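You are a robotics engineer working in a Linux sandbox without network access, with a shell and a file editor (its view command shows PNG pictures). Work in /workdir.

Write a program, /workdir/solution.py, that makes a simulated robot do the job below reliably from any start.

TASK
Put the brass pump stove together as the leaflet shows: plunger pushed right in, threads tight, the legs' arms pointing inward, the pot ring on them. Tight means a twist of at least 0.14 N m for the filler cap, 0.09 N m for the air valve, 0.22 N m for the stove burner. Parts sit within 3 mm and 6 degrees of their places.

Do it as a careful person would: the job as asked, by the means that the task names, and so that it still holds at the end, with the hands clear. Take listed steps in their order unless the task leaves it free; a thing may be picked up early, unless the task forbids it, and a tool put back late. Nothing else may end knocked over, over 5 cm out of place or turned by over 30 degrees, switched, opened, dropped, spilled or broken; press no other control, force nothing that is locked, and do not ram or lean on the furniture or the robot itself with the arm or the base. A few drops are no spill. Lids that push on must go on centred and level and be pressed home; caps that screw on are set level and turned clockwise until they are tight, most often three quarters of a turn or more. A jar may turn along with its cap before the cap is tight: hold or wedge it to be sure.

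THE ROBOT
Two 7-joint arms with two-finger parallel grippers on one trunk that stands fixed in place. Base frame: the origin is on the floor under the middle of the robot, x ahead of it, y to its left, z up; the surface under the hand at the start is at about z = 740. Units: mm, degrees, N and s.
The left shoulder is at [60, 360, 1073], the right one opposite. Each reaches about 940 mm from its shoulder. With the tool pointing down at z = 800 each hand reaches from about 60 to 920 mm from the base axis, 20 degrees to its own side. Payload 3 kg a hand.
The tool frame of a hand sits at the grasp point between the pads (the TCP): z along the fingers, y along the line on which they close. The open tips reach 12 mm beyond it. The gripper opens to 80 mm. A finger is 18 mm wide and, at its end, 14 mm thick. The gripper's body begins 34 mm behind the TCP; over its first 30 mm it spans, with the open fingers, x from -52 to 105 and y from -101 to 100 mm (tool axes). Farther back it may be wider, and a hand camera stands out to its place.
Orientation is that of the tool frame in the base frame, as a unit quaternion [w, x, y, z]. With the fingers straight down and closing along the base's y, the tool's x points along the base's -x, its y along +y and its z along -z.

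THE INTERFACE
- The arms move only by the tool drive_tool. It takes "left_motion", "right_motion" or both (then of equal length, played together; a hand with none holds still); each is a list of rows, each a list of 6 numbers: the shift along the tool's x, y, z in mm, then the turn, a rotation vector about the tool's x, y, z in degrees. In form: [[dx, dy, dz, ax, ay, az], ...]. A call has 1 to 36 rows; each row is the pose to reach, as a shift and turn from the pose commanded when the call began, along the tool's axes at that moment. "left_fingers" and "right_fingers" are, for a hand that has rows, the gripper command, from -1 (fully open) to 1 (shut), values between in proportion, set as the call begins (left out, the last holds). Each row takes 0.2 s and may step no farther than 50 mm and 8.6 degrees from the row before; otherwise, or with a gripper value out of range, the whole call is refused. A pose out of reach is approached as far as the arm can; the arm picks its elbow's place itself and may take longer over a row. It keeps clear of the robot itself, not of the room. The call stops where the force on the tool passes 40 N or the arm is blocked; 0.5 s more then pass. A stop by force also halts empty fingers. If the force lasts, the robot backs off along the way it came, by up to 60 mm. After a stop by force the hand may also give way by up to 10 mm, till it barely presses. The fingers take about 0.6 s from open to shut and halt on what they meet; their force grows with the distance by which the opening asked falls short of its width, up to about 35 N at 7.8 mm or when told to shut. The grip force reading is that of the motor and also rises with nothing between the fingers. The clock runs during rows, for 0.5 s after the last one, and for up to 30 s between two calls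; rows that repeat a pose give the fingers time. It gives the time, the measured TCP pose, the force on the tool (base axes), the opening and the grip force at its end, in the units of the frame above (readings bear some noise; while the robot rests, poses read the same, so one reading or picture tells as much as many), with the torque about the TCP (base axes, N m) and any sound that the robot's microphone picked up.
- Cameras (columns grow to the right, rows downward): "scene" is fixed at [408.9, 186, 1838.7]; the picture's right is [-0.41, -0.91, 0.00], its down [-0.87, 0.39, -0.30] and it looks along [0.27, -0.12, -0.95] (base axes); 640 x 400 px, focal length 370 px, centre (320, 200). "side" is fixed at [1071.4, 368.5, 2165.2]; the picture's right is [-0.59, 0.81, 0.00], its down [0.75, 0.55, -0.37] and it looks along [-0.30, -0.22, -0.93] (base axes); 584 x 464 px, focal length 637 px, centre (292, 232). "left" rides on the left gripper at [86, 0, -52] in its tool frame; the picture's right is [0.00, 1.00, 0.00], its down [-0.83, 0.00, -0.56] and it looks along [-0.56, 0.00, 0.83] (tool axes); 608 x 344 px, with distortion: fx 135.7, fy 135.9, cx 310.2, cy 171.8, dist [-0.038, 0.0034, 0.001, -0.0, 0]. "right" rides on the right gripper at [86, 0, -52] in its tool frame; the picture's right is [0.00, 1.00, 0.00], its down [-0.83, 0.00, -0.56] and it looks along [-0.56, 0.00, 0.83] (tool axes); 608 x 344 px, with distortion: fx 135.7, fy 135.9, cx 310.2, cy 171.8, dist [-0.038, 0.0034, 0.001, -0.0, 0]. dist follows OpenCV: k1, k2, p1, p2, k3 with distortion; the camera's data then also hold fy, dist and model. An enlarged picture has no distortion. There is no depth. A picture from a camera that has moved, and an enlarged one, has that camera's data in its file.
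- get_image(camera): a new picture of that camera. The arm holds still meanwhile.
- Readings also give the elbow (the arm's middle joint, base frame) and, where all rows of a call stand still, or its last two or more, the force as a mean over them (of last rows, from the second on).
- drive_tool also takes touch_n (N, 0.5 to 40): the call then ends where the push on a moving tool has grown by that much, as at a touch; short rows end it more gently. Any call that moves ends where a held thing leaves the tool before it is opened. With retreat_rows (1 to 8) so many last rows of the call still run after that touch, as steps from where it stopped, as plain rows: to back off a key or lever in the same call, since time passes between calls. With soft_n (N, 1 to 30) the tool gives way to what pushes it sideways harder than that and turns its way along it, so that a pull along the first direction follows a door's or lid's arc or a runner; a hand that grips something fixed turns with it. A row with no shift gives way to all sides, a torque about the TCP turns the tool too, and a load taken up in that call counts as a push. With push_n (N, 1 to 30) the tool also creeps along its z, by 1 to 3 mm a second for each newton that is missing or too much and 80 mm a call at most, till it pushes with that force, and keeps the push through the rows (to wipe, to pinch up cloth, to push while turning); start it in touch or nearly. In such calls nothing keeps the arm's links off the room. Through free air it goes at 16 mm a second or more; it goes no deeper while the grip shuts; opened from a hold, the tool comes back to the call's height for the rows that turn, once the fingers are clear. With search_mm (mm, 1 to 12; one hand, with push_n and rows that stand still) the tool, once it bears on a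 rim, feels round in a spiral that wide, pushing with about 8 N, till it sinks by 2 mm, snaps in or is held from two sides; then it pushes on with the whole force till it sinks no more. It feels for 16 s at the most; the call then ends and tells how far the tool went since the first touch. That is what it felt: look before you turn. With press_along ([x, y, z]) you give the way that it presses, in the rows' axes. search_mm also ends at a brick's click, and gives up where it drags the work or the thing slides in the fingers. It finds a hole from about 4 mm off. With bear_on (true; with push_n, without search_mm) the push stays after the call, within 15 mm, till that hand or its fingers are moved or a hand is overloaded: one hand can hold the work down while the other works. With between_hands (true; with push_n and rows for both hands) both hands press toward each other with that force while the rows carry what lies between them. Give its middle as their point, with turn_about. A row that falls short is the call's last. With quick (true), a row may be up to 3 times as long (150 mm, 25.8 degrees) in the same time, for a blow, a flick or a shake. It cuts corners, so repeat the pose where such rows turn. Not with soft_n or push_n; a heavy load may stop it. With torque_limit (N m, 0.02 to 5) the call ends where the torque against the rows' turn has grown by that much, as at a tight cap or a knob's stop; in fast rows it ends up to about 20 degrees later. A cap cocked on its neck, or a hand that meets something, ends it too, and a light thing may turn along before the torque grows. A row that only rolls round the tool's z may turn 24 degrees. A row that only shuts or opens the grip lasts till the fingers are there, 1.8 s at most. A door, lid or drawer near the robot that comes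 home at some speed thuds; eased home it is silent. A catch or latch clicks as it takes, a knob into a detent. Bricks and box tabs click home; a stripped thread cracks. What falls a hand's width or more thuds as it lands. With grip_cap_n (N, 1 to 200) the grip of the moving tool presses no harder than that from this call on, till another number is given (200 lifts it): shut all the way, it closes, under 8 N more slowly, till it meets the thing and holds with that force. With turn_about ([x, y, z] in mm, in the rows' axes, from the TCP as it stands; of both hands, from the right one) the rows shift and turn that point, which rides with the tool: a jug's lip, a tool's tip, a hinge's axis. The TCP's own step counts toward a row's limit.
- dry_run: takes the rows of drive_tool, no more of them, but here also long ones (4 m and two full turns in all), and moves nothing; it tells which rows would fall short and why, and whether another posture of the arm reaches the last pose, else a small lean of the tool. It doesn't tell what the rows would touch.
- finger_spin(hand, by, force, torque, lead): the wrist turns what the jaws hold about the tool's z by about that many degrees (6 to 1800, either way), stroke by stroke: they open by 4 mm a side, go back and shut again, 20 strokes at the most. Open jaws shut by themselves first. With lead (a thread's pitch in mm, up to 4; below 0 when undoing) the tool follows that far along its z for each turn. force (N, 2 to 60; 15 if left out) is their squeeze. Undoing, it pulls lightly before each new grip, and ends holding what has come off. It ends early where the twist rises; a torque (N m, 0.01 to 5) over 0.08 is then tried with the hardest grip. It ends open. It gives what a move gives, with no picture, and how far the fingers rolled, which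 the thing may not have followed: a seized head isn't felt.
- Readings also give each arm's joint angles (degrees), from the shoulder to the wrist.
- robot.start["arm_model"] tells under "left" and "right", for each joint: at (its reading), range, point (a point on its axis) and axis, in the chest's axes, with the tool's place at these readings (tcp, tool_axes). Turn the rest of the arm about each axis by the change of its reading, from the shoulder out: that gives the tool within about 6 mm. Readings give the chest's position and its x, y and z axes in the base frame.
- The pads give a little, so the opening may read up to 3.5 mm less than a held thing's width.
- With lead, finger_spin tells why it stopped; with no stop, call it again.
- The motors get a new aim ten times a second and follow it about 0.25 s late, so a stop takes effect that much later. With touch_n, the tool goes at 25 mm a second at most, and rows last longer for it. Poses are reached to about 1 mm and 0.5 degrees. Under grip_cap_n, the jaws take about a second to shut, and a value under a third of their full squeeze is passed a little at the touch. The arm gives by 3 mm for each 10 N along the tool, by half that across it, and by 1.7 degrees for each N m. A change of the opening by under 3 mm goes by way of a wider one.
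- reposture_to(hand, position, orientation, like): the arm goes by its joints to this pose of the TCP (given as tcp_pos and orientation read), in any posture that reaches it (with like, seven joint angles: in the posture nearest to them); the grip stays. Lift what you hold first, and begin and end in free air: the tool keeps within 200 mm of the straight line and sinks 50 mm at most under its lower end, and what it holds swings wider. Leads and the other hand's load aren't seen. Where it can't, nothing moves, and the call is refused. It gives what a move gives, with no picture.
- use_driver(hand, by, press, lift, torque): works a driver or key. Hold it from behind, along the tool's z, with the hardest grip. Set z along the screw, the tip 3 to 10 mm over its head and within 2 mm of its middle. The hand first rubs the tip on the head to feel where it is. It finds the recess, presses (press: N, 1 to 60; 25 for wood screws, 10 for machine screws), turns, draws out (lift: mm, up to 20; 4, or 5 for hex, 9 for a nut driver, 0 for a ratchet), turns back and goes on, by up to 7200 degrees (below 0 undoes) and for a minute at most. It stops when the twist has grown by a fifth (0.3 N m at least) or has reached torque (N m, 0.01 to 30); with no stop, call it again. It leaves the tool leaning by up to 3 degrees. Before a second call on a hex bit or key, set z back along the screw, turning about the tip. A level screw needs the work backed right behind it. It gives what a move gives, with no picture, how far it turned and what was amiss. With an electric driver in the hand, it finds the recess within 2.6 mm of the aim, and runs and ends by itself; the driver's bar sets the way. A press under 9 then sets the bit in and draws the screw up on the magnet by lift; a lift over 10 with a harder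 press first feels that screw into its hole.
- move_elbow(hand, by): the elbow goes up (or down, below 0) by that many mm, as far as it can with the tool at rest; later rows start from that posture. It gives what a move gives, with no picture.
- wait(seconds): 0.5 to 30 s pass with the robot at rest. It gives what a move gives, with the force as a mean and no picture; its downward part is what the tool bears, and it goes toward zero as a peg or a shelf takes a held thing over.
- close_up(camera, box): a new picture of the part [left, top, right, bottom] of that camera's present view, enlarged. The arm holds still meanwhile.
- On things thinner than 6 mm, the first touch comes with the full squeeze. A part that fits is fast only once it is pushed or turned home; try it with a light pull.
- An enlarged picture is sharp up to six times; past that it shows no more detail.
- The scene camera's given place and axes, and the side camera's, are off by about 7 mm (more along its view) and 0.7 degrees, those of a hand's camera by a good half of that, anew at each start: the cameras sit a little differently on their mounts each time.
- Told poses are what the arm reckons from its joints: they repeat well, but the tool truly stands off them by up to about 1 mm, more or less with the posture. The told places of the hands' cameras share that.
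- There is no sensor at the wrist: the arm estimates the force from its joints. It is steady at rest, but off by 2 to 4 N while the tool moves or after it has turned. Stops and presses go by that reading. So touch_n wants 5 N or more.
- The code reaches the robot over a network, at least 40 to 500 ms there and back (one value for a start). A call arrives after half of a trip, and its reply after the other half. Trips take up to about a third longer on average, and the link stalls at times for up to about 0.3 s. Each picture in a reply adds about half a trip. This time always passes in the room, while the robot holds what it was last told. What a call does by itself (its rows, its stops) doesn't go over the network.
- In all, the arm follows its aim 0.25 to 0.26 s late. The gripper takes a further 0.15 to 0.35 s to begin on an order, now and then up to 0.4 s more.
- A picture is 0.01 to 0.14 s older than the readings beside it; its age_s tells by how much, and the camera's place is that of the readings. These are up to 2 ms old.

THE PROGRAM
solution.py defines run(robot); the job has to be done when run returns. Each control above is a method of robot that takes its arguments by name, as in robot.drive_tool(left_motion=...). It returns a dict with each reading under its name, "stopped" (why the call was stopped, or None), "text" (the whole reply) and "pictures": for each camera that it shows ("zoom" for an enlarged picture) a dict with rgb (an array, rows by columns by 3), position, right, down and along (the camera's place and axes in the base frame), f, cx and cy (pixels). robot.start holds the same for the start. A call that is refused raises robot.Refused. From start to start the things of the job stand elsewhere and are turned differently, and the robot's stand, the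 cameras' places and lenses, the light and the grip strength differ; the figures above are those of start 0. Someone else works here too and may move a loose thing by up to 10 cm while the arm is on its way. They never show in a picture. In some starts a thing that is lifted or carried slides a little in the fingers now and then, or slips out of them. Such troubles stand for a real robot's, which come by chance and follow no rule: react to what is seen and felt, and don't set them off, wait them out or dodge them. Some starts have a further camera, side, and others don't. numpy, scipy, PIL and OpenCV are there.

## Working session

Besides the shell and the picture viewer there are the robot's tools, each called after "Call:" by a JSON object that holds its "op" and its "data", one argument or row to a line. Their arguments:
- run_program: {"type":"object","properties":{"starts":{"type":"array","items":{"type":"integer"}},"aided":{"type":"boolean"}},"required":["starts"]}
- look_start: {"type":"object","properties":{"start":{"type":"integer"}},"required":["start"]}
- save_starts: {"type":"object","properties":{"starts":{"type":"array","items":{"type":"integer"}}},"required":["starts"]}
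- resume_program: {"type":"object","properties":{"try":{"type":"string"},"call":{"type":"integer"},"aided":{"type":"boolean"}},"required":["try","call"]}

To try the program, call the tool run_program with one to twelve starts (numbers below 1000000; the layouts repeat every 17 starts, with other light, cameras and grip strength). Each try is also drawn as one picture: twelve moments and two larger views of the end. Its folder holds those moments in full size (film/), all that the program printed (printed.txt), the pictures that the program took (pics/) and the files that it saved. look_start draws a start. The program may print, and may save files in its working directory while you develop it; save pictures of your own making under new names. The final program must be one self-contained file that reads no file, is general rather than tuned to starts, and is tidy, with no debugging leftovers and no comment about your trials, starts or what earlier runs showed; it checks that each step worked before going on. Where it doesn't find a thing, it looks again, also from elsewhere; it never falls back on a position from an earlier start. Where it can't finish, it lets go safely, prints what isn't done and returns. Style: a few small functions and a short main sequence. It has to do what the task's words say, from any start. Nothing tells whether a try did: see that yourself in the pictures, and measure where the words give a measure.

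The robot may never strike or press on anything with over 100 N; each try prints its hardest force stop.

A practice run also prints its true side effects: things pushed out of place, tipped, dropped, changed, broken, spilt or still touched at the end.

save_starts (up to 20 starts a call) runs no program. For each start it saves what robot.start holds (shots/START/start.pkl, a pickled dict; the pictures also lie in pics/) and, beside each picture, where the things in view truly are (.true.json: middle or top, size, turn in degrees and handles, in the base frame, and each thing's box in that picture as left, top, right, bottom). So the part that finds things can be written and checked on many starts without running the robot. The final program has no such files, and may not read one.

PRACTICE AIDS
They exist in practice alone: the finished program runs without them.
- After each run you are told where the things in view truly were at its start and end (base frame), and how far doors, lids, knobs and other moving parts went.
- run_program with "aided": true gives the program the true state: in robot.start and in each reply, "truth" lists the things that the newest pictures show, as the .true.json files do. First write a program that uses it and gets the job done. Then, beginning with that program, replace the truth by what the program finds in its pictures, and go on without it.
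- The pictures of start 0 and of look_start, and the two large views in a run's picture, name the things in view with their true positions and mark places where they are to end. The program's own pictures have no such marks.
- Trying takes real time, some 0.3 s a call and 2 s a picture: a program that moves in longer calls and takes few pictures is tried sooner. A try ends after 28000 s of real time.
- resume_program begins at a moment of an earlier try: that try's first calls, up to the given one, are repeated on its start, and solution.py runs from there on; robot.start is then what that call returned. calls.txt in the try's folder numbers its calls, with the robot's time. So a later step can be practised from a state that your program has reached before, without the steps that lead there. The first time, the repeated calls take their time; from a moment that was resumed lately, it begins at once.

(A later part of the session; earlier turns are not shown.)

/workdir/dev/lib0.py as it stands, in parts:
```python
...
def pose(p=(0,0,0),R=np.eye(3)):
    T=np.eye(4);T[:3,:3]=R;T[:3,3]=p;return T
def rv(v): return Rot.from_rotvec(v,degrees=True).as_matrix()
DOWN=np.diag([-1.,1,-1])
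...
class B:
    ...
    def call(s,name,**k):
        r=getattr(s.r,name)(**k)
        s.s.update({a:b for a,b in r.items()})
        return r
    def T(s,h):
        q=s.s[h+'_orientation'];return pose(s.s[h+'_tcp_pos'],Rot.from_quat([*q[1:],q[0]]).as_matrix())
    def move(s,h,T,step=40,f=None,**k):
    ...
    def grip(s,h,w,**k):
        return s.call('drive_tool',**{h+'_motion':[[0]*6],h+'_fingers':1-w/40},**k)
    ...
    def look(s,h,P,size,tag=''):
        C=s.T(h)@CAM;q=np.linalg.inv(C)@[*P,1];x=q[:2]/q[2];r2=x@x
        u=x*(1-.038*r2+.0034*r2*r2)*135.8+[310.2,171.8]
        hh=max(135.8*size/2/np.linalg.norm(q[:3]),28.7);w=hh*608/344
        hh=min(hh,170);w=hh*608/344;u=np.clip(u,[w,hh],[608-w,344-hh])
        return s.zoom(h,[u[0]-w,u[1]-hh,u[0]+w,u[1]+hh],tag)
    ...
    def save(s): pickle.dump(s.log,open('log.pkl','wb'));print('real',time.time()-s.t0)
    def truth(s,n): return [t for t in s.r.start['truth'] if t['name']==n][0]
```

```bash
cd /workdir && cat >> dev/lib0.py <<'EOF'
def show(b,h,tag,r=None):
    s=b.s;txt=''
    if r is not None:
        txt=' | '.join(l for l in r['text'].split('\n') if not l.startswith(('left_','right_','chest','time_s','left joints','right joints')))
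    print(tag,s['time_s'],s[h+'_tcp_pos'],'F',s[h+'_ft_force'],'M',s[h+'_torque'],'w',s[h+'_grip_width'],s[h+'_finger_force'],txt[:400])
down=lambda p,yaw=0:pose(p,rv([0,0,yaw])@DOWN)
def tr(p,*names):print([(t['name'],t['centre'],t['yaw'],t['tilt']) for t in p['truth'] if any(n in t['name'] for n in names)])
EOF
cat > dev/e6.py <<'EOF'
def run(robot):
    b=B(robot);h='left'
    c=np.array([622,439,751.]);n=np.array([761.95,45.87,828])
    b.move(h,down(n+[0,0,120],-20))
    show(b,h,'a',b.move(h,down(c+[0,0,200]),f=-.1))
    for i in range(3):show(b,h,'w',b.call('wait',seconds=.5));print(b.s[h+'_orientation'])
    b.move(h,down(c+[0,0,40],60));b.move(h,down(c+[0,0,6],60),step=8);show(b,h,'grip',b.grip(h,0))
    b.move(h,down(c+[0,0,200]),step=20)
    b.move(h,down(n+[0,0,120],-20));b.move(h,down(n+[0,0,17+8],-20),step=15);b.move(h,down(n+[0,0,17+6],-20),step=15);tr(b.look(h,n,80,'cap'),'cap','tank')
    show(b,h,'pre',b.call('wait',seconds=1))
    show(b,h,'touch',b.move(h,down(n+[0,0,17-12],-20),step=1,touch_n=5));tr(b.look(h,n,80,'cap'),'cap','tank')
    show(b,h,'push',b.call('drive_tool',left_motion=[[0]*6]*5,push_n=6));tr(b.look(h,n,80,'cap'),'cap','tank')
    for i in range(5):
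        show(b,h,'spin',b.call('finger_spin',hand=h,by=360,lead=1.5,torque=0.18,force=15));tr(b.look(h,n,80,'cap'),'cap','tank')
    b.save()
EOF
cat dev/lib0.py dev/e6.py > solution.py
```

```text
(no output)
```

Call:
{"op": "resume_program", "data": {
  "try": "008_start10",
  "call": 19,
  "aided": true
}}

```text
start 10: the program ran to its end; ended at 203 s after 28 calls; force stops 0; side effects: none; picture: runs/009_start10/film.png
truly, at the start (base frame, mm): brass stove tank middle [776.0, 22.0, 798.0], turned -112.0 degrees; pump plunger middle [651.0, -283.0, 773.0], turned -179.0 degrees; spirit dish middle [600.0, 386.0, 746.0], turned -132.0 degrees; flame ring middle [731.0, -276.0, 761.0], turned -89.0 degrees; flame spreader middle [592.0, -333.0, 748.0], turned -77.0 degrees; stove leg middle [824.0, -254.0, 838.0], turned 1.0 degrees; stove leg middle [825.0, -314.0, 838.0], turned 1.0 degrees; stove leg middle [827.0, -374.0, 838.0], turned 1.0 degrees; pot ring middle [820.0, 323.0, 768.0], turned -94.0 degrees; filler cap middle [627.0, 492.0, 751.0], turned 72.0 degrees; air valve middle [696.0, 198.0, 754.0], turned -142.0 degrees; stove burner middle [598.0, 83.0, 774.0], turned 133.0 degrees; burner board middle [746.0, -275.0, 761.0], turned -89.0 degrees; grate board middle [775.0, 326.0, 752.0], turned -94.0 degrees
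truly, at the end (base frame, mm): brass stove tank middle [756.0, -13.0, 798.0], turned -153.0 degrees; pump plunger middle [651.0, -283.0, 773.0], turned -179.0 degrees; spirit dish middle [600.0, 385.0, 746.0], turned -133.0 degrees; flame ring middle [731.0, -276.0, 761.0], turned -89.0 degrees; flame spreader middle [592.0, -333.0, 748.0], turned -77.0 degrees; stove leg middle [824.0, -254.0, 838.0], turned 1.0 degrees; stove leg middle [825.0, -314.0, 838.0], turned 1.0 degrees; stove leg middle [827.0, -374.0, 838.0], turned 1.0 degrees; pot ring middle [816.0, 326.0, 768.0], turned -94.0 degrees; filler cap middle [758.0, 45.0, 839.0], turned -173.0 degrees; air valve middle [696.0, 198.0, 754.0], turned -142.0 degrees; stove burner middle [598.0, 83.0, 774.0], turned 133.0 degrees; grate board middle [771.0, 329.0, 752.0], turned -94.0 degrees; stove leaflet middle [1062.0, 182.0, 873.0], turned -91.0 degrees; burner board middle [746.0, -275.0, 761.0], turned -89.0 degrees
.08, -0.03, 0.1] w 44.2 0.0 
[-0.003, 0.001, 1.0, 0.0]
w 45.6 [623.2, 438.5, 952.2] F [-0.4, -1.0, 1.2] M [0.09, -0.03, 0.09] w 44.2 0.1 
[-0.003, 0.001, 1.0, 0.0]
move left [622. 439. 757.] None [1.4 1.  7. ]
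grip 51.5 [625.4, 439.0, 764.1] F [1.7, -0.4, 9.9] M [-0.11, -0.09, -0.1] w 29.1 39.4 
move left [622. 439. 951.] None [-0.6  1.1 -7.2]
move left [762.  46. 948.] None [ 0.6 -1.2  1.7]
[('brass stove tank', [756.0, -13.0, 798.0], -153.0, 0), ('filler cap', [761.0, 47.0, 839.0], -174.0, 180)]
pre 61.8 [762.2, 46.1, 851.9] F [0.9, -0.1, 4.0] M [0.0, -0.01, 0.08] w 29.1 38.4 
move left [762.  46. 833.] stopped in row 5 (left hand): the force on the tool changed by as much as was asked; the commanded pose now lies on the row's line, as far along as the tool got [ 0.  -0.4 18.9]
touch 63.5 [762.1, 46.2, 851.9] F [-0.1, 0.1, 0.5] M [0.02, -0.13, 0.02] w 29.1 39.6 stopped in row 5 (left hand): the force on the tool changed by as much as was asked; the commanded pose now lies on the row's line, as far along as the tool got
[('brass stove tank', [756.0, -13.0, 798.0], -153.0, 0), ('filler cap', [760.0, 47.0, 839.0], -174.0, 180)]
push 65.3 [762.4, 46.1, 851.9] F [-2.5, 1.3, 6.3] M [0.08, -0.06, -0.04] w 29.1 38.7 
[('brass stove tank', [756.0, -13.0, 798.0], -153.0, 0), ('filler cap', [761.0, 47.0, 839.0], -174.0, 180)]
spin 85.5 [760.0, 44.0, 850.3] F [-0.6, -5.7, 3.8] M [0.49, -0.18, 0.16] w 45.4 0.1 fingers rolled: 360.0 | strokes: 3
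[('brass stove tank', [756.0, -13.0, 798.0], -153.0, 0), ('filler cap', [760.0, 45.0, 839.0], -173.0, 180)]
spin 114.8 [759.5, 44.6, 849.8] F [-1.9, -4.8, 3.9] M [0.47, -0.25, 0.26] w 45.4 0.0 fingers rolled: 360.0 | strokes: 3
[('brass stove tank', [756.0, -13.0, 798.0], -153.0, 0), ('filler cap', [760.0, 44.0, 839.0], -173.0, 180)]
spin 144.0 [758.5, 45.7, 850.2] F [-0.7, -4.2, 3.9] M [0.42, -0.29, 0.34] w 45.4 0.0 fingers rolled: 360.0 | strokes: 3
[('brass stove tank', [756.0, -13.0, 798.0], -153.0, 0), ('filler cap', [759.0, 46.0, 839.0], -173.0, 180)]
spin 173.7 [757.7, 45.0, 850.7] F [-3.7, -5.0, 3.5] M [0.49, -0.52, 0.2] w 45.4 0.1 fingers rolled: 360.0 | strokes: 3
[('brass stove tank', [756.0, -13.0, 798.0], -153.0, 0), ('filler cap', [759.0, 45.0, 839.0], -173.0, 180)]
spin 203.2 [758.1, 45.4, 850.6] F [-2.1, -4.2, 4.6] M [0.24, -0.33, 0.1] w 45.4 0.0 fingers rolled: 360.0 | strokes: 3
[('brass stove tank', [756.0, -13.0, 798.0], -153.0, 0), ('filler cap', [758.0, 45.0, 839.0], -173.0, 180)]
real 133.14516496658325
```

```bash
cd /workdir && head -c 700 runs/009_start10/printed.txt; cat > dev/e6.py <<'EOF'
def run(robot):
    b=B(robot);h='left'
    t=b.truth('brass stove tank');K=pose([*t['centre'][:2],740],rv([0,0,t['yaw']]))@pose([-6.2,0,0])
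    b.move('right',down([400,-340,1080]))
    c=np.array(b.truth('filler cap')['centre'],float)
    n=(K@[55.9*np.cos(np.radians(-120)),55.9*np.sin(np.radians(-120)),88,1])[:3]
    b.move(h,down(c+[0,0,200]),f=-.1)
    b.move(h,down(c+[0,0,40],-80));b.move(h,down(c+[0,0,6],-80),step=8);show(b,h,'grip',b.grip(h,0))
    b.move(h,down(c+[0,0,150]),step=20)
    b.move(h,down(n+[0,0,80],-20));b.move(h,down(n+[0,0,17+8],-20),step=15);b.move(h,down(n+[0,0,17+6],-20),step=15);tr(b.look(h,n,80,'cap'),'cap','tank')
    show(b,h,'pre',b.call('wait',seconds=1))
    show(b,h,'touch',b.move(h,down(n+[0,0,17-12],-20),step=1,touch_n=5));tr(b.look(h,n,80,'cap'),'cap')
    show(b,h,'push',b.call('drive_tool',left_motion=[[0]*6]*5,push_n=6));tr(b.look(h,n,80,'cap'),'cap')
    for i in range(4):
        show(b,h,'spin',b.call('finger_spin',hand=h,by=360,lead=1.5,torque=0.18,force=15));tr(b.look(h,n,80,'cap'),'cap','tank')
    b.save()
EOF
cat dev/lib0.py dev/e6.py > solution.py
```

```text
a 42.2 [623.2, 438.5, 952.3] F [-0.3, -0.9, 1.4] M [0.0, 0.03, 0.15] w 44.2 0.1 
w 43.4 [623.2, 438.6, 952.2] F [-0.4, -0.8, 1.1] M [0.06, 0.02, 0.14] w 44.2 0.1 
[-0.003, 0.001, 1.0, 0.0]
w 44.5 [623.2, 438.6, 952.2] F [-0.5, -1.0, 1.1] M [0.08, -0.03, 0.1] w 44.2 0.0 
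[-0.003, 0.001, 1.0, 0.0]
w 45.6 [623.2, 438.5, 952.2] F [-0.4, -1.0, 1.2] M [0.09, -0.03, 0.09] w 44.2 0.1 
[-0.003, 0.001, 1.0, 0.0]
move left [622. 439. 757.] None [1.4 1.  7. ]
grip 51.5 [625.4, 439.0, 764.1] F [1.7, -0.4, 9.9] M [-0.11, -0.09, -0.1] w 29.1 39.4 
move left [622. 439. 951.] None [-0.6  1.1 -7.2]
move left [762.  46. 948.] None [ 0.6 -1.2  1.7]
[('brass stove tank', [756.0, -13.0, 798.0], -153.0, 0), ('fill
```

Call:
{"op": "run_program", "data": {
  "starts": [6],
  "aided": true
}}

```text
start 6: the program ran to its end; ended at 133 s after 23 calls; force stops 0; side effects: none; picture: runs/010_start6/film.png
truly, at the start (base frame, mm): brass stove tank middle [815.0, 9.0, 798.0], turned -138.0 degrees; pump plunger middle [651.0, -327.0, 773.0], turned 178.0 degrees; spirit dish middle [673.0, 205.0, 758.0], turned -90.0 degrees; flame ring middle [731.0, -324.0, 761.0], turned -92.0 degrees; flame spreader middle [698.0, -428.0, 760.0], turned 115.0 degrees; stove leg middle [826.0, -307.0, 838.0], turned -2.0 degrees; stove leg middle [824.0, -367.0, 838.0], turned -2.0 degrees; stove leg middle [822.0, -427.0, 838.0], turned -2.0 degrees; pot ring middle [810.0, 280.0, 768.0], turned -90.0 degrees; filler cap middle [646.0, 119.0, 751.0], turned -104.0 degrees; air valve middle [600.0, 223.0, 754.0], turned -157.0 degrees; stove burner middle [586.0, -20.0, 774.0], turned 0.0 degrees; grate board middle [765.0, 280.0, 752.0], turned -90.0 degrees; burner board middle [746.0, -325.0, 761.0], turned -92.0 degrees
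truly, at the end (base frame, mm): brass stove tank middle [816.0, 14.0, 798.0], turned -139.0 degrees; pump plunger middle [651.0, -327.0, 773.0], turned 178.0 degrees; spirit dish middle [673.0, 205.0, 758.0], turned -90.0 degrees; flame ring middle [731.0, -324.0, 761.0], turned -92.0 degrees; flame spreader middle [698.0, -428.0, 760.0], turned 115.0 degrees; stove leg middle [826.0, -307.0, 838.0], turned -2.0 degrees; stove leg middle [824.0, -367.0, 838.0], turned -2.0 degrees; stove leg middle [822.0, -427.0, 838.0], turned -2.0 degrees; pot ring middle [810.0, 280.0, 768.0], turned -90.0 degrees; filler cap middle [810.0, 73.0, 830.0], turned -39.0 degrees; air valve middle [600.0, 223.0, 754.0], turned -157.0 degrees; stove burner middle [586.0, -20.0, 774.0], turned 0.0 degrees; grate board middle [765.0, 280.0, 752.0], turned -90.0 degrees; stove leaflet middle [1087.0, 54.0, 873.0], turned -86.0 degrees; burner board middle [746.0, -325.0, 761.0], turned -92.0 degrees
grip 11.3 [646.1, 118.7, 756.3] F [-2.7, 2.6, 1.7] M [-0.19, -0.4, 0.23] w 29.2 24.4 
[('brass stove tank', [815.0, 9.0, 798.0], -138.0, 0), ('filler cap', [808.0, 68.0, 845.0], -45.0, 0)]
pre 21.2 [807.8, 67.5, 851.0] F [-0.8, 2.7, 0.5] M [-0.37, -0.08, 0.19] w 29.2 24.4 
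move left [808.  68. 833.] stopped in row 15 (left hand): the force on the tool changed by as much as was asked; the commanded pose now lies on the row's line, as far along as the tool got [-0.2  0.5  7. ]
touch 25.0 [807.7, 67.4, 840.0] F [1.3, -2.2, -0.2] M [0.14, 0.11, -0.03] w 29.2 24.9 stopped in row 15 (left hand): the force on the tool changed by as much as was asked; the commanded pose now lies on the row's line, as far along as the tool got
[('filler cap', [808.0, 67.0, 835.0], -45.0, 0)]
push 27.2 [807.7, 67.4, 840.0] F [-3.9, -1.6, 5.4] M [0.25, 0.17, -0.04] w 29.2 25.0 
[('filler cap', [808.0, 67.0, 835.0], -44.0, 0)]
spin 48.2 [809.4, 67.4, 838.5] F [-1.9, 0.6, 2.4] M [0.02, -0.27, 0.1] w 45.4 0.0 fingers rolled: 360.0 | strokes: 3
[('brass stove tank', [815.0, 9.0, 798.0], -138.0, 0), ('filler cap', [808.0, 68.0, 833.0], -40.0, 0)]
spin 78.9 [810.2, 67.9, 838.2] F [-1.8, 1.0, 1.9] M [0.01, -0.33, 0.11] w 46.0 0.1 fingers rolled: 360.0 | strokes: 3
[('brass stove tank', [816.0, 10.0, 798.0], -139.0, 0), ('filler cap', [810.0, 69.0, 832.0], -35.0, 0)]
spin 109.8 [809.0, 72.4, 837.2] F [-2.0, 0.1, 1.5] M [0.14, -0.25, 0.04] w 45.1 0.1 fingers rolled: 360.0 | strokes: 3
[('brass stove tank', [817.0, 14.0, 798.0], -139.0, 0), ('filler cap', [810.0, 73.0, 830.0], -32.0, 0)]
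spin 132.3 [809.1, 73.2, 837.2] F [-0.1, -2.7, -1.1] M [0.35, -0.09, -0.05] w 45.1 0.1 fingers rolled: 1.0 | strokes: 2 | stopped: the twist at the wrist rose to the torque asked for
[('brass stove tank', [816.0, 14.0, 798.0], -139.0, 0), ('filler cap', [810.0, 73.0, 830.0], -39.0, 0)]
real 129.3590850830078
```

```bash
cd /workdir && tail -9 runs/010_start6/calls.txt; cat > dev/e6.py <<'EOF'
def run(robot):
    b=B(robot);h='left'
    print(b.s['left_joint angles'],b.s["left joints allow a turn about the tool's z of"])
    n=np.array([810,73,828.])
    def rd(tag):
        M=np.array([b.call('wait',seconds=.5)[h+'_torque'] for _ in range(3)])
        p=b.look(h,n,80,'cap');T={t['name']:t for t in p['truth']}
        print(tag,M[:,2],M[:,2].mean().round(2),b.s[h+'_ft_force'],T['filler cap']['yaw'],T['brass stove tank']['yaw'],'%.1f'%np.degrees(np.arctan2(-b.T(h)[1,0],-b.T(h)[0,0])))
    b.call('drive_tool',left_motion=[[0,0,0,0,0,-a] for a in(20,40,60)]);rd('back')
    b.call('drive_tool',left_motion=[[0,0,0,0,0,5]]);rd('free')
    b.grip(h,0);rd('grip')
    for i in range(20):
        r=b.call('drive_tool',left_motion=[[0,0,0,0,0,2.5],[0,0,0,0,0,5]]);rd(i)
        if 'sound' in r['text'] or r['stopped']:show(b,h,'x',r)
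    b.grip(h,40);rd('open')
EOF
cat dev/lib0.py dev/e6.py > solution.py
```

```text
15 27.5 s close_up
16 48.2 s finger_spin
17 48.5 s close_up
18 78.9 s finger_spin
19 79.2 s close_up
20 109.8 s finger_spin
21 110.0 s close_up
22 132.3 s finger_spin
23 132.6 s close_up
```

Call:
{"op": "resume_program", "data": {
  "try": "010_start6",
  "call": 20,
  "aided": true
}}

```text
start 6: the program crashed; ended at 110 s after 0 calls; force stops 0; side effects: none; picture: runs/011_start6/film.png
truly, at the start (base frame, mm): brass stove tank middle [815.0, 9.0, 798.0], turned -138.0 degrees; pump plunger middle [651.0, -327.0, 773.0], turned 178.0 degrees; spirit dish middle [673.0, 205.0, 758.0], turned -90.0 degrees; flame ring middle [731.0, -324.0, 761.0], turned -92.0 degrees; flame spreader middle [698.0, -428.0, 760.0], turned 115.0 degrees; stove leg middle [826.0, -307.0, 838.0], turned -2.0 degrees; stove leg middle [824.0, -367.0, 838.0], turned -2.0 degrees; stove leg middle [822.0, -427.0, 838.0], turned -2.0 degrees; pot ring middle [810.0, 280.0, 768.0], turned -90.0 degrees; filler cap middle [646.0, 119.0, 751.0], turned -104.0 degrees; air valve middle [600.0, 223.0, 754.0], turned -157.0 degrees; stove burner middle [586.0, -20.0, 774.0], turned 0.0 degrees; grate board middle [765.0, 280.0, 752.0], turned -90.0 degrees; burner board middle [746.0, -325.0, 761.0], turned -92.0 degrees
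truly, at the end (base frame, mm): brass stove tank middle [817.0, 14.0, 798.0], turned -139.0 degrees; pump plunger middle [651.0, -327.0, 773.0], turned 178.0 degrees; spirit dish middle [673.0, 205.0, 758.0], turned -90.0 degrees; flame ring middle [731.0, -324.0, 761.0], turned -92.0 degrees; flame spreader middle [698.0, -428.0, 760.0], turned 115.0 degrees; stove leg middle [826.0, -307.0, 838.0], turned -2.0 degrees; stove leg middle [824.0, -367.0, 838.0], turned -2.0 degrees; stove leg middle [822.0, -427.0, 838.0], turned -2.0 degrees; pot ring middle [810.0, 280.0, 768.0], turned -90.0 degrees; filler cap middle [810.0, 73.0, 830.0], turned -32.0 degrees; air valve middle [600.0, 223.0, 754.0], turned -157.0 degrees; stove burner middle [586.0, -20.0, 774.0], turned 0.0 degrees; grate board middle [765.0, 280.0, 752.0], turned -90.0 degrees; stove leaflet middle [1087.0, 54.0, 873.0], turned -86.0 degrees; burner board middle [746.0, -325.0, 761.0], turned -92.0 degrees
Traceback (most recent call last):
  File "solution.py", line 57, in run
    print(b.s['left_joint angles'],b.s["left joints allow a turn about the tool's z of"])
                                   ~~~^^^^^^^^^^^^^^^^^^^^^^^^^^^^^^^^^^^^^^^^^^^^^^^^^^
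KeyError: "left joints allow a turn about the tool's z of"
```

```bash
cd /workdir && sed -i "s/    print(b.s\['left_joint angles'\].*/    print(b.s['text'])/" dev/e6.py && cat dev/lib0.py dev/e6.py > solution.py
```

```text
(no output)
```

Call:
{"op": "resume_program", "data": {
  "try": "010_start6",
  "call": 20,
  "aided": true
}}

```text
start 6: the program ran to its end; ended at 243 s after 120 calls; force stops 0; side effects: none; picture: runs/012_start6/film.png
truly, at the start (base frame, mm): brass stove tank middle [815.0, 9.0, 798.0], turned -138.0 degrees; pump plunger middle [651.0, -327.0, 773.0], turned 178.0 degrees; spirit dish middle [673.0, 205.0, 758.0], turned -90.0 degrees; flame ring middle [731.0, -324.0, 761.0], turned -92.0 degrees; flame spreader middle [698.0, -428.0, 760.0], turned 115.0 degrees; stove leg middle [826.0, -307.0, 838.0], turned -2.0 degrees; stove leg middle [824.0, -367.0, 838.0], turned -2.0 degrees; stove leg middle [822.0, -427.0, 838.0], turned -2.0 degrees; pot ring middle [810.0, 280.0, 768.0], turned -90.0 degrees; filler cap middle [646.0, 119.0, 751.0], turned -104.0 degrees; air valve middle [600.0, 223.0, 754.0], turned -157.0 degrees; stove burner middle [586.0, -20.0, 774.0], turned 0.0 degrees; grate board middle [765.0, 280.0, 752.0], turned -90.0 degrees; burner board middle [746.0, -325.0, 761.0], turned -92.0 degrees
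truly, at the end (base frame, mm): brass stove tank middle [810.0, 8.0, 798.0], turned -141.0 degrees; pump plunger middle [651.0, -327.0, 773.0], turned 178.0 degrees; spirit dish middle [673.0, 205.0, 758.0], turned -90.0 degrees; flame ring middle [731.0, -324.0, 761.0], turned -92.0 degrees; flame spreader middle [698.0, -428.0, 760.0], turned 115.0 degrees; stove leg middle [826.0, -307.0, 838.0], turned -2.0 degrees; stove leg middle [824.0, -367.0, 838.0], turned -2.0 degrees; stove leg middle [822.0, -427.0, 838.0], turned -2.0 degrees; pot ring middle [810.0, 280.0, 768.0], turned -90.0 degrees; filler cap middle [806.0, 67.0, 830.0], turned -48.0 degrees; air valve middle [600.0, 223.0, 754.0], turned -157.0 degrees; stove burner middle [586.0, -20.0, 774.0], turned 0.0 degrees; grate board middle [765.0, 280.0, 752.0], turned -90.0 degrees; stove leaflet middle [1087.0, 54.0, 873.0], turned -86.0 degrees; burner board middle [746.0, -325.0, 761.0], turned -92.0 degrees
time_s: 109.8
left_tcp_pos: [809.0, 72.7, 837.1]
left_orientation: [-0.002, 0.983, -0.181, -0.004]
left_ft_force: [-2.0, 0.1, 1.5]
left_mean force: [-0.36, 0.39, 1.46]
left_torque: [0.14, -0.25, 0.04]
left_grip_width: 45.1
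left_finger_force: 0.0
left_joint angles: [13.6, 73.4, 20.3, 36.6, -20.5, 72.6, -174.7]
left_elbow: [369.1, 255.9, 1089.1]
right_tcp_pos: [400.3, -340.1, 1080.0]
right_orientation: [0.0, 0.001, 1.0, 0.001]
right_ft_force: [-1.2, -0.8, 2.0]
right_mean force: [-1.66, -0.52, 1.62]
right_torque: [0.01, -0.02, -0.03]
right_grip_width: 80.0
right_finger_force: 0.1
right_joint angles: [1.5, -38.2, 1.6, 152.9, 1.2, 65.3, 2.4]
right_elbow: [-71.0, -360.9, 1371.8]
chest position: [-0.1, 0.0, 1073.1]
chest axes: [[1.0, 0.0, 0.0], [0.0, 1.0, 0.0], [0.0, 0.0, 1.0]]
fingers rolled: 360.0
strokes: 3
back [0.18 0.18 0.2 ] 0.19 [-2.2, 0.5, 2.2] -32.0 -139.0 -140.8
free [0.09 0.09 0.1 ] 0.09 [-3.3, -0.2, 2.2] -32.0 -139.0 -145.8
grip [0.09 0.12 0.1 ] 0.1 [-2.4, -0.5, 1.9] -32.0 -139.0 -145.8
0 [0.23 0.26 0.2 ] 0.23 [-3.5, 1.2, 1.6] -36.0 -139.0 -150.6
1 [0.23 0.31 0.25] 0.26 [-2.4, 1.4, 2.6] -40.0 -139.0 -155.6
2 [0.06 0.08 0.07] 0.07 [-3.5, 0.6, 1.7] -40.0 -139.0 -160.5
3 [0.24 0.21 0.18] 0.21 [-3.0, 0.4, 2.2] -40.0 -139.0 -165.6
4 [0.3  0.27 0.29] 0.29 [-1.9, 1.3, 2.0] -45.0 -139.0 -170.8
5 [0.31 0.31 0.27] 0.3 [-1.9, 0.0, 1.4] -46.0 -139.0 -175.6
6 [0.2  0.13 0.13] 0.15 [-1.2, -0.7, 2.6] -46.0 -139.0 179.4
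7 [0.26 0.27 0.21] 0.25 [-2.9, 0.1, 2.8] -46.0 -139.0 174.5
8 [0.36 0.35 0.34] 0.35 [-3.1, 0.5, 2.5] -46.0 -139.0 169.3
9 [0.23 0.3  0.31] 0.28 [-1.8, 1.4, 2.1] -46.0 -139.0 164.5
10 [0.25 0.24 0.23] 0.24 [-5.2, 3.1, 2.8] -46.0 -139.0 159.2
11 [0.16 0.17 0.17] 0.17 [0.4, 2.9, 2.7] -46.0 -139.0 154.2
12 [ 0.06  0.01 -0.01] 0.02 [-4.5, 5.8, 3.0] -45.0 -139.0 149.1
13 [0.4  0.44 0.36] 0.4 [-0.1, 3.4, 2.4] -46.0 -139.0 144.5
14 [0.26 0.28 0.24] 0.26 [-4.2, 5.5, 3.6] -46.0 -139.0 139.5
15 [0.31 0.32 0.34] 0.32 [-1.2, 3.2, 0.8] -46.0 -139.0 134.6
16 [0.39 0.37 0.39] 0.38 [-1.0, 2.9, 2.0] -46.0 -139.0 129.2
17 [0.14 0.15 0.13] 0.14 [0.3, 2.3, 1.7] -46.0 -139.0 124.5
18 [0.41 0.4  0.36] 0.39 [-0.7, 2.1, 2.1] -46.0 -139.0 119.3
19 [0.17 0.2  0.14] 0.17 [-0.4, -6.6, 0.2] -48.0 -141.0 115.7
open [0.12 0.14 0.13] 0.13 [-1.4, 0.8, 0.4] -48.0 -141.0 115.7
```

```bash
cd /workdir && cat >> dev/lib0.py <<'EOF'
def roll(b,h,deg,pitch=0,step=20,**k):
    n=int(abs(deg)/step-1e-6)+1
    return b.call('drive_tool',**{h+'_motion':[[0,0,pitch*deg/360*(i+1)/n,0,0,deg*(i+1)/n] for i in range(n)]},**k)
def q7(b,h):return b.s[h+'_joint angles'][6]
def things(b,h,P):return {t['name']:t for t in b.look(h,P,90)['truth']}
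def rd(b,h,tag,P,name,n=2):
    M=np.array([b.s[h+'_torque']]+[b.call('wait',seconds=.5)[h+'_torque'] for _ in range(n)])
    T=things(b,h,P);t=T.get(name,{});k=T.get('brass stove tank',{})
    print(tag,'M%.2f'%M[:,2].mean(),b.s[h+'_ft_force'],'w',b.s[h+'_grip_width'],'z',b.s[h+'_tcp_pos'][2],t.get('centre'),t.get('yaw'),t.get('tilt'),'tank',k.get('yaw'),'q7',q7(b,h))
def extra(r):return ' | '.join(l for l in r['text'].split('\n') if not l.startswith(('left_','right_','chest','time_s','left joints','right joints')))[:150]
EOF
cat > dev/e6.py <<'EOF'
def run(robot):
    b=B(robot);h='left';N='air valve'
    n=np.array([810,73,841.]);c=np.array([600,223,740.])
    b.move(h,down(n+[0,0,100],-160));b.move(h,down(c+[0,0,200],-60))
    b.move(h,down(c+[0,0,70],23),f=.4);b.move(h,down(c+[0,0,26],23),step=8);show(b,h,'grip',b.grip(h,0))
    b.move(h,down(c+[0,0,170],23),step=20)
    b.move(h,down(n+[0,0,70],60));b.move(h,down(n+[0,0,26+8],60),step=15);b.move(h,down(n+[0,0,26+4],60),step=15);rd(b,h,'pre',n,N)
    r=b.move(h,down(n+[0,0,26-10],60),step=1,touch_n=5);rd(b,h,'touch',n,N)
    for i in range(6):
        r=roll(b,h,240,.8,step=12,torque_limit=.12);print(extra(r));rd(b,h,'turn',n,N)
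        if r['stopped']:break
        b.grip(h,36);rd(b,h,'open',n,N)
        roll(b,h,-180 if i%3<2 else -180);b.grip(h,0)
        if i>=0:
            r=roll(b,h,0.1)
        if q7(b,h)<40:break
    b.save()
EOF
sed -i 's/roll(b,h,240,/roll(b,h,180,/' dev/e6.py; cat dev/lib0.py dev/e6.py > solution.py
```

```text
(no output)
```

Call:
{"op": "resume_program", "data": {
  "try": "010_start6",
  "call": 22,
  "aided": true
}}

```text
start 6: the program ran to its end; ended at 168 s after 20 calls; force stops 0; side effects: ps air is still touched; picture: runs/013_start6/film.png
truly, at the start (base frame, mm): brass stove tank middle [815.0, 9.0, 798.0], turned -138.0 degrees; pump plunger middle [651.0, -327.0, 773.0], turned 178.0 degrees; spirit dish middle [673.0, 205.0, 758.0], turned -90.0 degrees; flame ring middle [731.0, -324.0, 761.0], turned -92.0 degrees; flame spreader middle [698.0, -428.0, 760.0], turned 115.0 degrees; stove leg middle [826.0, -307.0, 838.0], turned -2.0 degrees; stove leg middle [824.0, -367.0, 838.0], turned -2.0 degrees; stove leg middle [822.0, -427.0, 838.0], turned -2.0 degrees; pot ring middle [810.0, 280.0, 768.0], turned -90.0 degrees; filler cap middle [646.0, 119.0, 751.0], turned -104.0 degrees; air valve middle [600.0, 223.0, 754.0], turned -157.0 degrees; stove burner middle [586.0, -20.0, 774.0], turned 0.0 degrees; grate board middle [765.0, 280.0, 752.0], turned -90.0 degrees; burner board middle [746.0, -325.0, 761.0], turned -92.0 degrees
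truly, at the end (base frame, mm): brass stove tank middle [817.0, 14.0, 798.0], turned -139.0 degrees; pump plunger middle [651.0, -327.0, 773.0], turned 178.0 degrees; spirit dish middle [673.0, 205.0, 758.0], turned -90.0 degrees; flame ring middle [731.0, -324.0, 761.0], turned -92.0 degrees; flame spreader middle [698.0, -428.0, 760.0], turned 115.0 degrees; stove leg middle [826.0, -307.0, 838.0], turned -2.0 degrees; stove leg middle [824.0, -367.0, 838.0], turned -2.0 degrees; stove leg middle [822.0, -427.0, 838.0], turned -2.0 degrees; pot ring middle [810.0, 280.0, 768.0], turned -90.0 degrees; filler cap middle [810.0, 73.0, 830.0], turned -39.0 degrees; air valve middle [810.0, 73.0, 850.0], turned 143.0 degrees; stove burner middle [586.0, -20.0, 774.0], turned 0.0 degrees; grate board middle [765.0, 280.0, 752.0], turned -90.0 degrees; stove leaflet middle [1087.0, 54.0, 873.0], turned -86.0 degrees; burner board middle [746.0, -325.0, 761.0], turned -92.0 degrees
grip 146.4 [599.9, 222.8, 765.8] F [2.3, -4.0, -0.2] M [0.5, 0.26, -0.12] w 3.4 24.2 
pre M-0.14 [3.2, -4.6, -4.5] w 3.4 z 870.8 [810.0, 73.0, 859.0] -120.0 1 tank -139.0 q7 78.8
move left [810.  73. 857.] stopped in row 10 (left hand): the force on the tool changed by as much as was asked; the commanded pose now lies on the row's line, as far along as the tool got [-0.4  0.1  5.4]
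touch M0.09 [-0.4, 0.1, 1.6] w 3.4 z 862.4 [810.0, 73.0, 850.0] -120.0 0 tank -139.0 q7 78.7
stopped in row 10 (left hand): the torque grew by the amount asked; the commanded pose is now the measured one
turn M0.18 [-3.4, 3.0, 2.2] w 3.4 z 862.1 [810.0, 73.0, 850.0] 143.0 0 tank -139.0 q7 -14.9
real 29.499481439590454
```

```bash
cd /workdir && tail -2 runs/013_start6/calls.txt; cat > dev/e6.py <<'EOF'
def run(robot):
    b=B(robot);h='left';N='air valve';n=np.array([810,73,841.])
    for i in range(6):
        o=[]
        for k in range(9):
            r=roll(b,h,20,.8,step=10);o.append('%.2f/%.1f'%(b.s[h+'_torque'][2],b.s[h+'_grip_width']))
            if extra(r):o.append(extra(r))
        print(' '.join(o));rd(b,h,'turn',n,N)
        if b.s[h+'_grip_width']>6:break
        b.grip(h,36);rd(b,h,'open',n,N)
        roll(b,h,-185);roll(b,h,5);b.grip(h,0)
    b.save()
EOF
cat dev/lib0.py dev/e6.py > solution.py
```

```text
41 167.7 s wait
42 168.0 s close_up
```

Call:
{"op": "resume_program", "data": {
  "try": "013_start6",
  "call": 41,
  "aided": true
}}

```text
start 6: the program ran to its end; ended at 304 s after 107 calls; force stops 0; side effects: ps air is still touched; picture: runs/014_start6/film.png
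truly, at the start (base frame, mm): brass stove tank middle [815.0, 9.0, 798.0], turned -138.0 degrees; pump plunger middle [651.0, -327.0, 773.0], turned 178.0 degrees; spirit dish middle [673.0, 205.0, 758.0], turned -90.0 degrees; flame ring middle [731.0, -324.0, 761.0], turned -92.0 degrees; flame spreader middle [698.0, -428.0, 760.0], turned 115.0 degrees; stove leg middle [826.0, -307.0, 838.0], turned -2.0 degrees; stove leg middle [824.0, -367.0, 838.0], turned -2.0 degrees; stove leg middle [822.0, -427.0, 838.0], turned -2.0 degrees; pot ring middle [810.0, 280.0, 768.0], turned -90.0 degrees; filler cap middle [646.0, 119.0, 751.0], turned -104.0 degrees; air valve middle [600.0, 223.0, 754.0], turned -157.0 degrees; stove burner middle [586.0, -20.0, 774.0], turned 0.0 degrees; grate board middle [765.0, 280.0, 752.0], turned -90.0 degrees; burner board middle [746.0, -325.0, 761.0], turned -92.0 degrees
truly, at the end (base frame, mm): brass stove tank middle [769.0, 29.0, 798.0], turned 171.0 degrees; pump plunger middle [651.0, -327.0, 773.0], turned 178.0 degrees; spirit dish middle [673.0, 205.0, 758.0], turned -90.0 degrees; flame ring middle [731.0, -324.0, 761.0], turned -92.0 degrees; flame spreader middle [698.0, -428.0, 760.0], turned 115.0 degrees; stove leg middle [826.0, -307.0, 838.0], turned -2.0 degrees; stove leg middle [824.0, -367.0, 838.0], turned -2.0 degrees; stove leg middle [822.0, -427.0, 838.0], turned -2.0 degrees; pot ring middle [810.0, 280.0, 768.0], turned -90.0 degrees; filler cap middle [810.0, 72.0, 830.0], turned -95.0 degrees; air valve middle [810.0, 72.0, 847.0], turned -177.0 degrees; stove burner middle [586.0, -20.0, 774.0], turned 0.0 degrees; grate board middle [765.0, 280.0, 752.0], turned -90.0 degrees; stove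 leaflet middle [1087.0, 54.0, 873.0], turned -86.0 degrees; burner board middle [746.0, -325.0, 761.0], turned -92.0 degrees
0.04/3.4 0.10/3.4 0.10/3.4 0.21/3.4 0.20/3.4 0.20/3.4 0.23/3.4 0.09/3.4 0.16/3.4
turn M0.19 [-3.7, 4.6, 1.3] w 3.4 z 861.7 [810.0, 73.0, 849.0] -36.0 0 tank -139.0 q7 -189.4
open M0.19 [-4.3, 5.0, 4.7] w 36.3 z 861.7 [810.0, 73.0, 849.0] -36.0 0 tank -139.0 q7 -189.4
0.04/3.4 0.02/3.4 0.33/3.4 0.20/3.4 0.05/3.4 0.27/3.4 0.10/3.4 0.23/3.4 0.21/3.4
turn M0.20 [-4.0, 4.5, 4.3] w 3.4 z 861.6 [810.0, 73.0, 849.0] 143.0 0 tank -139.0 q7 -189.7
open M0.27 [-4.0, 5.8, 4.4] w 36.3 z 861.7 [810.0, 73.0, 849.0] 143.0 0 tank -139.0 q7 -189.7
0.15/3.4 0.08/3.4 0.14/3.4 0.14/3.4 0.26/3.4 0.18/3.4 0.21/3.4 0.35/3.4 0.27/3.4
turn M0.25 [-4.6, 4.5, 1.4] w 3.4 z 861.2 [810.0, 73.0, 848.0] -37.0 0 tank -139.0 q7 -189.6
open M0.26 [-4.7, 6.4, 3.2] w 36.3 z 862.4 [810.0, 73.0, 848.0] -37.0 0 tank -139.0 q7 -189.6
0.04/3.4 0.17/3.4 0.19/3.4 0.03/3.4 -0.02/3.4 0.23/3.4 0.12/3.4 -0.01/3.4 0.11/3.4
turn M0.10 [-4.2, 5.1, 3.0] w 3.4 z 861.6 [810.0, 73.0, 848.0] 143.0 0 tank -139.0 q7 -189.7
open M0.13 [-3.9, 5.2, 4.0] w 36.3 z 861.6 [810.0, 73.0, 848.0] 143.0 0 tank -139.0 q7 -189.7
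0.07/3.4 0.13/3.4 0.14/3.4 0.02/3.4 0.17/3.4 0.13/3.4 0.08/3.4 0.18/3.4 0.16/3.4
turn M0.15 [-6.0, 4.8, 0.8] w 3.4 z 861.5 [810.0, 73.0, 847.0] -37.0 0 tank -139.0 q7 -189.6
open M0.16 [-4.3, 5.2, 3.8] w 36.3 z 862.1 [810.0, 73.0, 847.0] -37.0 0 tank -139.0 q7 -189.7
0.04/3.4 0.02/3.4 0.15/3.4 0.23/3.4 0.61/6.1 0.81/13.0 0.77/16.6 0.95/18.3 0.81/18.3
turn M0.83 [-2.1, 2.5, 5.0] w 18.3 z 861.9 [810.0, 72.0, 847.0] -177.0 0 tank 171.0 q7 -188.3
real 116.36849403381348
```

```bash
cd /workdir && cat > dev/e6.py <<'EOF'
def run(robot):
    b=B(robot);h='left';p=np.array([820.7,18.1,740]);K='brass stove tank'
    b.move(h,down([809,73,900],-160));b.move(h,down([790,73,900],-25))
    tl=lambda p:pose(p,rv([0,0,-25])@rv([0,-20,0])@DOWN)
    b.move(h,tl(p+[0,0,150]),f=.2);b.move(h,tl(p+[0,0,97]),step=10);rd(b,h,'at',p,K,0)
    b.grip(h,0);b.move(h,tl(p+[0,0,110]),step=3);rd(b,h,'lift',p,K,1)
    q=np.array([725,0,740.]);b.move(h,tl(q+[0,0,110]),step=6);rd(b,h,'mv',q,K,1)
    b.move(h,tl(q+[0,0,95]),step=3);b.grip(h,34);rd(b,h,'dn',q,K,0);b.move(h,tl(q+[0,0,170]))
    c=np.array([673,205,752.]);N='spirit dish'
    b.move(h,down(c+[0,0,160],-90),f=-.7);b.move(h,down(c+[0,0,40],-90));b.move(h,down(c+[0,0,14],-90),step=8);b.grip(h,0);b.move(h,down(c+[0,0,160],-90),step=20)
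    b.move(h,down(q+[0,0,170],-70));b.move(h,down(q+[0,0,116+14+6],-70),step=15);b.move(h,down(q+[0,0,116+14+3],-70));rd(b,h,'pre',q+[0,0,110],N,0)
    b.move(h,down(q+[0,0,100+14-4],-70),step=1,touch_n=6);rd(b,h,'touch',q+[0,0,110],N,0);b.grip(h,62);b.move(h,down(q+[0,0,190],-70));rd(b,h,'left',q+[0,0,110],N,0)
    c=np.array([586,-20,740.]);N='stove burner'
    b.move(h,down(c+[0,0,190],0));b.move(h,down(c+[0,0,90],0));b.move(h,down(c+[0,0,59],0),step=8);b.grip(h,0);b.move(h,down(c+[0,0,220],0),step=20)
    b.move(h,down(q+[0,0,220],60));b.move(h,down(q+[0,0,116+59+6],60),step=15);b.move(h,down(q+[0,0,116+59+3],60));P=q+[0,0,130];rd(b,h,'pre',P,N,0)
    b.move(h,down(q+[0,0,100+59],60),step=1,touch_n=6);rd(b,h,'touch',P,N,0)
    for i in range(7):
        r=roll(b,h,260,1.25,step=15);print(extra(r),end='');rd(b,h,'turn',P,N,2)
        b.grip(h,52);rd(b,h,'open',P,N,2)
        roll(b,h,-260);b.grip(h,0)
    b.save()
EOF
cat dev/lib0.py dev/e6.py > solution.py
```

```text
(no output)
```

Call:
{"op": "resume_program", "data": {
  "try": "010_start6",
  "call": 22,
  "aided": true
}}

```text
start 6: the program ran to its end; ended at 327 s after 111 calls; force stops 0; side effects: none; picture: runs/015_start6/film.png
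truly, at the start (base frame, mm): brass stove tank middle [815.0, 9.0, 798.0], turned -138.0 degrees; pump plunger middle [651.0, -327.0, 773.0], turned 178.0 degrees; spirit dish middle [673.0, 205.0, 758.0], turned -90.0 degrees; flame ring middle [731.0, -324.0, 761.0], turned -92.0 degrees; flame spreader middle [698.0, -428.0, 760.0], turned 115.0 degrees; stove leg middle [826.0, -307.0, 838.0], turned -2.0 degrees; stove leg middle [824.0, -367.0, 838.0], turned -2.0 degrees; stove leg middle [822.0, -427.0, 838.0], turned -2.0 degrees; pot ring middle [810.0, 280.0, 768.0], turned -90.0 degrees; filler cap middle [646.0, 119.0, 751.0], turned -104.0 degrees; air valve middle [600.0, 223.0, 754.0], turned -157.0 degrees; stove burner middle [586.0, -20.0, 774.0], turned 0.0 degrees; grate board middle [765.0, 280.0, 752.0], turned -90.0 degrees; burner board middle [746.0, -325.0, 761.0], turned -92.0 degrees
truly, at the end (base frame, mm): brass stove tank middle [769.0, -40.0, 798.0], turned -171.0 degrees; pump plunger middle [651.0, -327.0, 773.0], turned 178.0 degrees; spirit dish middle [774.0, -40.0, 846.0], turned -101.0 degrees; flame ring middle [731.0, -324.0, 761.0], turned -92.0 degrees; flame spreader middle [698.0, -428.0, 760.0], turned 115.0 degrees; stove leg middle [826.0, -307.0, 838.0], turned -2.0 degrees; stove leg middle [824.0, -367.0, 838.0], turned -2.0 degrees; stove leg middle [822.0, -427.0, 838.0], turned -2.0 degrees; pot ring middle [810.0, 280.0, 768.0], turned -90.0 degrees; filler cap middle [794.0, 13.0, 830.0], turned -71.0 degrees; air valve middle [600.0, 223.0, 754.0], turned -157.0 degrees; stove burner middle [774.0, -40.0, 877.0], turned -1.0 degrees; grate board middle [765.0, 280.0, 752.0], turned -90.0 degrees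; burner board middle [746.0, -325.0, 761.0], turned -92.0 degrees; stove leaflet middle [1087.0, 54.0, 873.0], turned -86.0 degrees
 0 tank -139.0 q7 -1.3
mv M-0.02 [0.9, -1.7, -16.7] w 17.8 z 849.5 [721.0, -4.0, 810.0] -139.0 0 tank -139.0 q7 4.6
move left [725.   0. 835.] None [ 1.4 -0.4  2.8]
dn M0.10 [0.4, -2.7, -0.5] w 33.8 z 838.6 [721.0, -3.0, 798.0] -140.0 0 tank -140.0 q7 4.8
move left [725.   0. 910.] None [-1.8  0.6 -2.2]
pre M0.14 [-0.7, -0.8, 0.1] w 47.2 z 872.5 [725.0, 0.0, 864.0] -70.0 0 tank -140.0 q7 -36.8
move left [725.   0. 850.] stopped in row 23 (left hand): the force on the tool changed by as much as was asked; the commanded pose now lies on the row's line, as far along as the tool got [ 0.2 -0.6  4.2]
touch M-0.06 [-0.1, -1.5, 0.7] w 47.2 z 854.2 [725.0, 0.0, 846.0] -70.0 0 tank -140.0 q7 -36.8
left M-0.16 [0.3, -1.4, 0.2] w 62.4 z 929.8 [725.0, 0.0, 846.0] -70.0 0 tank -140.0 q7 -37.6
pre M-0.26 [4.3, -4.8, -5.2] w 39.5 z 918.5 [724.0, 0.0, 893.0] 60.0 0 tank -140.0 q7 85.5
move left [725.   0. 899.] stopped in row 12 (left hand): the force on the tool changed by as much as was asked; the commanded pose now lies on the row's line, as far along as the tool got [ 1.  -0.3  8.5]
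touch M-0.01 [4.3, 1.9, -0.4] w 39.5 z 907.5 [725.0, 1.0, 882.0] 60.0 0 tank -140.0 q7 85.4
turn M0.22 [-9.2, 8.8, 2.9] w 39.5 z 906.7 [725.0, 1.0, 881.0] 160.0 0 tank -140.0 q7 -158.6
open M0.22 [-5.6, 6.9, 5.4] w 52.5 z 906.7 [725.0, 1.0, 881.0] 160.0 0 tank -140.0 q7 -158.8
turn M0.31 [-2.8, 8.0, 9.0] w 39.1 z 906.5 [725.0, 1.0, 880.0] -101.0 0 tank -140.0 q7 -158.8
open M0.30 [-4.1, 7.1, 5.7] w 52.1 z 906.1 [725.0, 1.0, 880.0] -101.0 0 tank -140.0 q7 -158.2
turn M0.15 [0.6, 7.0, 6.9] w 39.5 z 905.5 [725.0, 1.0, 879.0] -1.0 0 tank -140.0 q7 -158.8
open M0.12 [-4.2, 7.1, 5.4] w 52.5 z 905.6 [725.0, 1.0, 879.0] -1.0 0 tank -140.0 q7 -159.0
turn M0.21 [-2.5, 8.0, 5.6] w 39.3 z 904.3 [725.0, 1.0, 878.0] 98.0 0 tank -140.0 q7 -159.0
open M0.28 [-4.0, 6.2, 5.9] w 52.3 z 904.3 [725.0, 1.0, 878.0] 98.0 0 tank -140.0 q7 -158.9
turn M0.24 [0.5, 5.8, 6.2] w 39.3 z 903.1 [725.0, 1.0, 877.0] -162.0 0 tank -140.0 q7 -159.0
open M0.20 [-4.8, 7.1, 6.9] w 52.3 z 903.1 [725.0, 1.0, 877.0] -162.0 0 tank -140.0 q7 -159.2
turn M0.51 [-2.2, 8.1, 5.4] w 39.3 z 902.4 [726.0, 1.0, 877.0] 18.0 0 tank -155.0 q7 -158.2
open M0.16 [-5.3, 6.1, 5.6] w 52.3 z 902.5 [726.0, 1.0, 877.0] 18.0 0 tank -155.0 q7 -158.6
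turn M0.51 [-4.7, 2.5, 6.2] w 39.1 z 902.5 [715.0, 1.0, 877.0] -29.0 0 tank 161.0 q7 -158.6
open M0.20 [-4.9, 6.2, 5.7] w 52.1 z 901.4 [715.0, 1.0, 877.0] -29.0 0 tank 161.0 q7 -158.7
real 156.33293867111206
```

```bash
cd /workdir
tail -32 runs/015_start6/calls.txt | tr '\n' ';'; cat > dev/e6.py <<'EOF'
def run(robot):
    b=B(robot);h='left';q=np.array([725,1,740.]);K='brass stove tank'
    b.move(h,pose([0,0,80])@b.T(h));roll(b,h,-160);b.move(h,down([450,340,1080]))
    h='right';N='pump plunger'
    c=np.array([651,-327,773.]);d=rv([0,0,88])[:,0];G=lambda p,yaw:pose(p,rv([0,0,yaw])@rv([0,-15,0])@DOWN)
    k=c-36*d-[0,0,-2]
    b.move(h,G(k+[0,0,220],88),f=0);b.move(h,G(k+[0,0,30],88));b.move(h,G(k,88),step=8);b.grip(h,0);rd(b,h,'grip',c,N,0);b.move(h,G(k+[0,0,90],88),step=15);rd(b,h,'up',c+[0,0,90],N,0)
    d=rv([0,0,40])[:,0];m=q-108*d+[0,0,35+2]
    b.move(h,G(m-95*d+[0,0,90],40),step=25);b.move(h,G(m-95*d,40),step=15);b.move(h,G(m-86*d,40),step=15);rd(b,h,'pre',m,N,0)
    for x in (80,74,68,60,45,30,20,15,12,9,6):
        r=b.move(h,G(m-x*d,40),step=2);print(x,extra(r),end='');rd(b,h,'in',m,N,0);print('   ',things(b,h,q)[K]['centre'])
    b.save()
EOF
cat dev/lib0.py dev/e6.py > solution.py
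```

```text
102 272.2 s drive_tool;103 274.1 s drive_tool;104 278.5 s drive_tool;105 279.8 s wait;106 281.1 s wait;107 281.4 s close_up;108 283.6 s drive_tool;109 284.9 s wait;110 286.2 s wait;111 286.5 s close_up;112 290.1 s drive_tool;113 291.9 s drive_tool;114 296.4 s drive_tool;115 297.6 s wait;116 298.9 s wait;117 299.2 s close_up;118 300.8 s drive_tool;119 302.1 s wait;120 303.4 s wait;121 303.6 s close_up;122 307.3 s drive_tool;123 309.2 s drive_tool;124 313.7 s drive_tool;125 315.0 s wait;126 316.3 s wait;127 316.6 s close_up;128 318.4 s drive_tool;129 319.7 s wait;130 321.0 s wait;131 321.3 s close_up;132 324.8 s drive_tool;133 326.6 s drive_tool;
```

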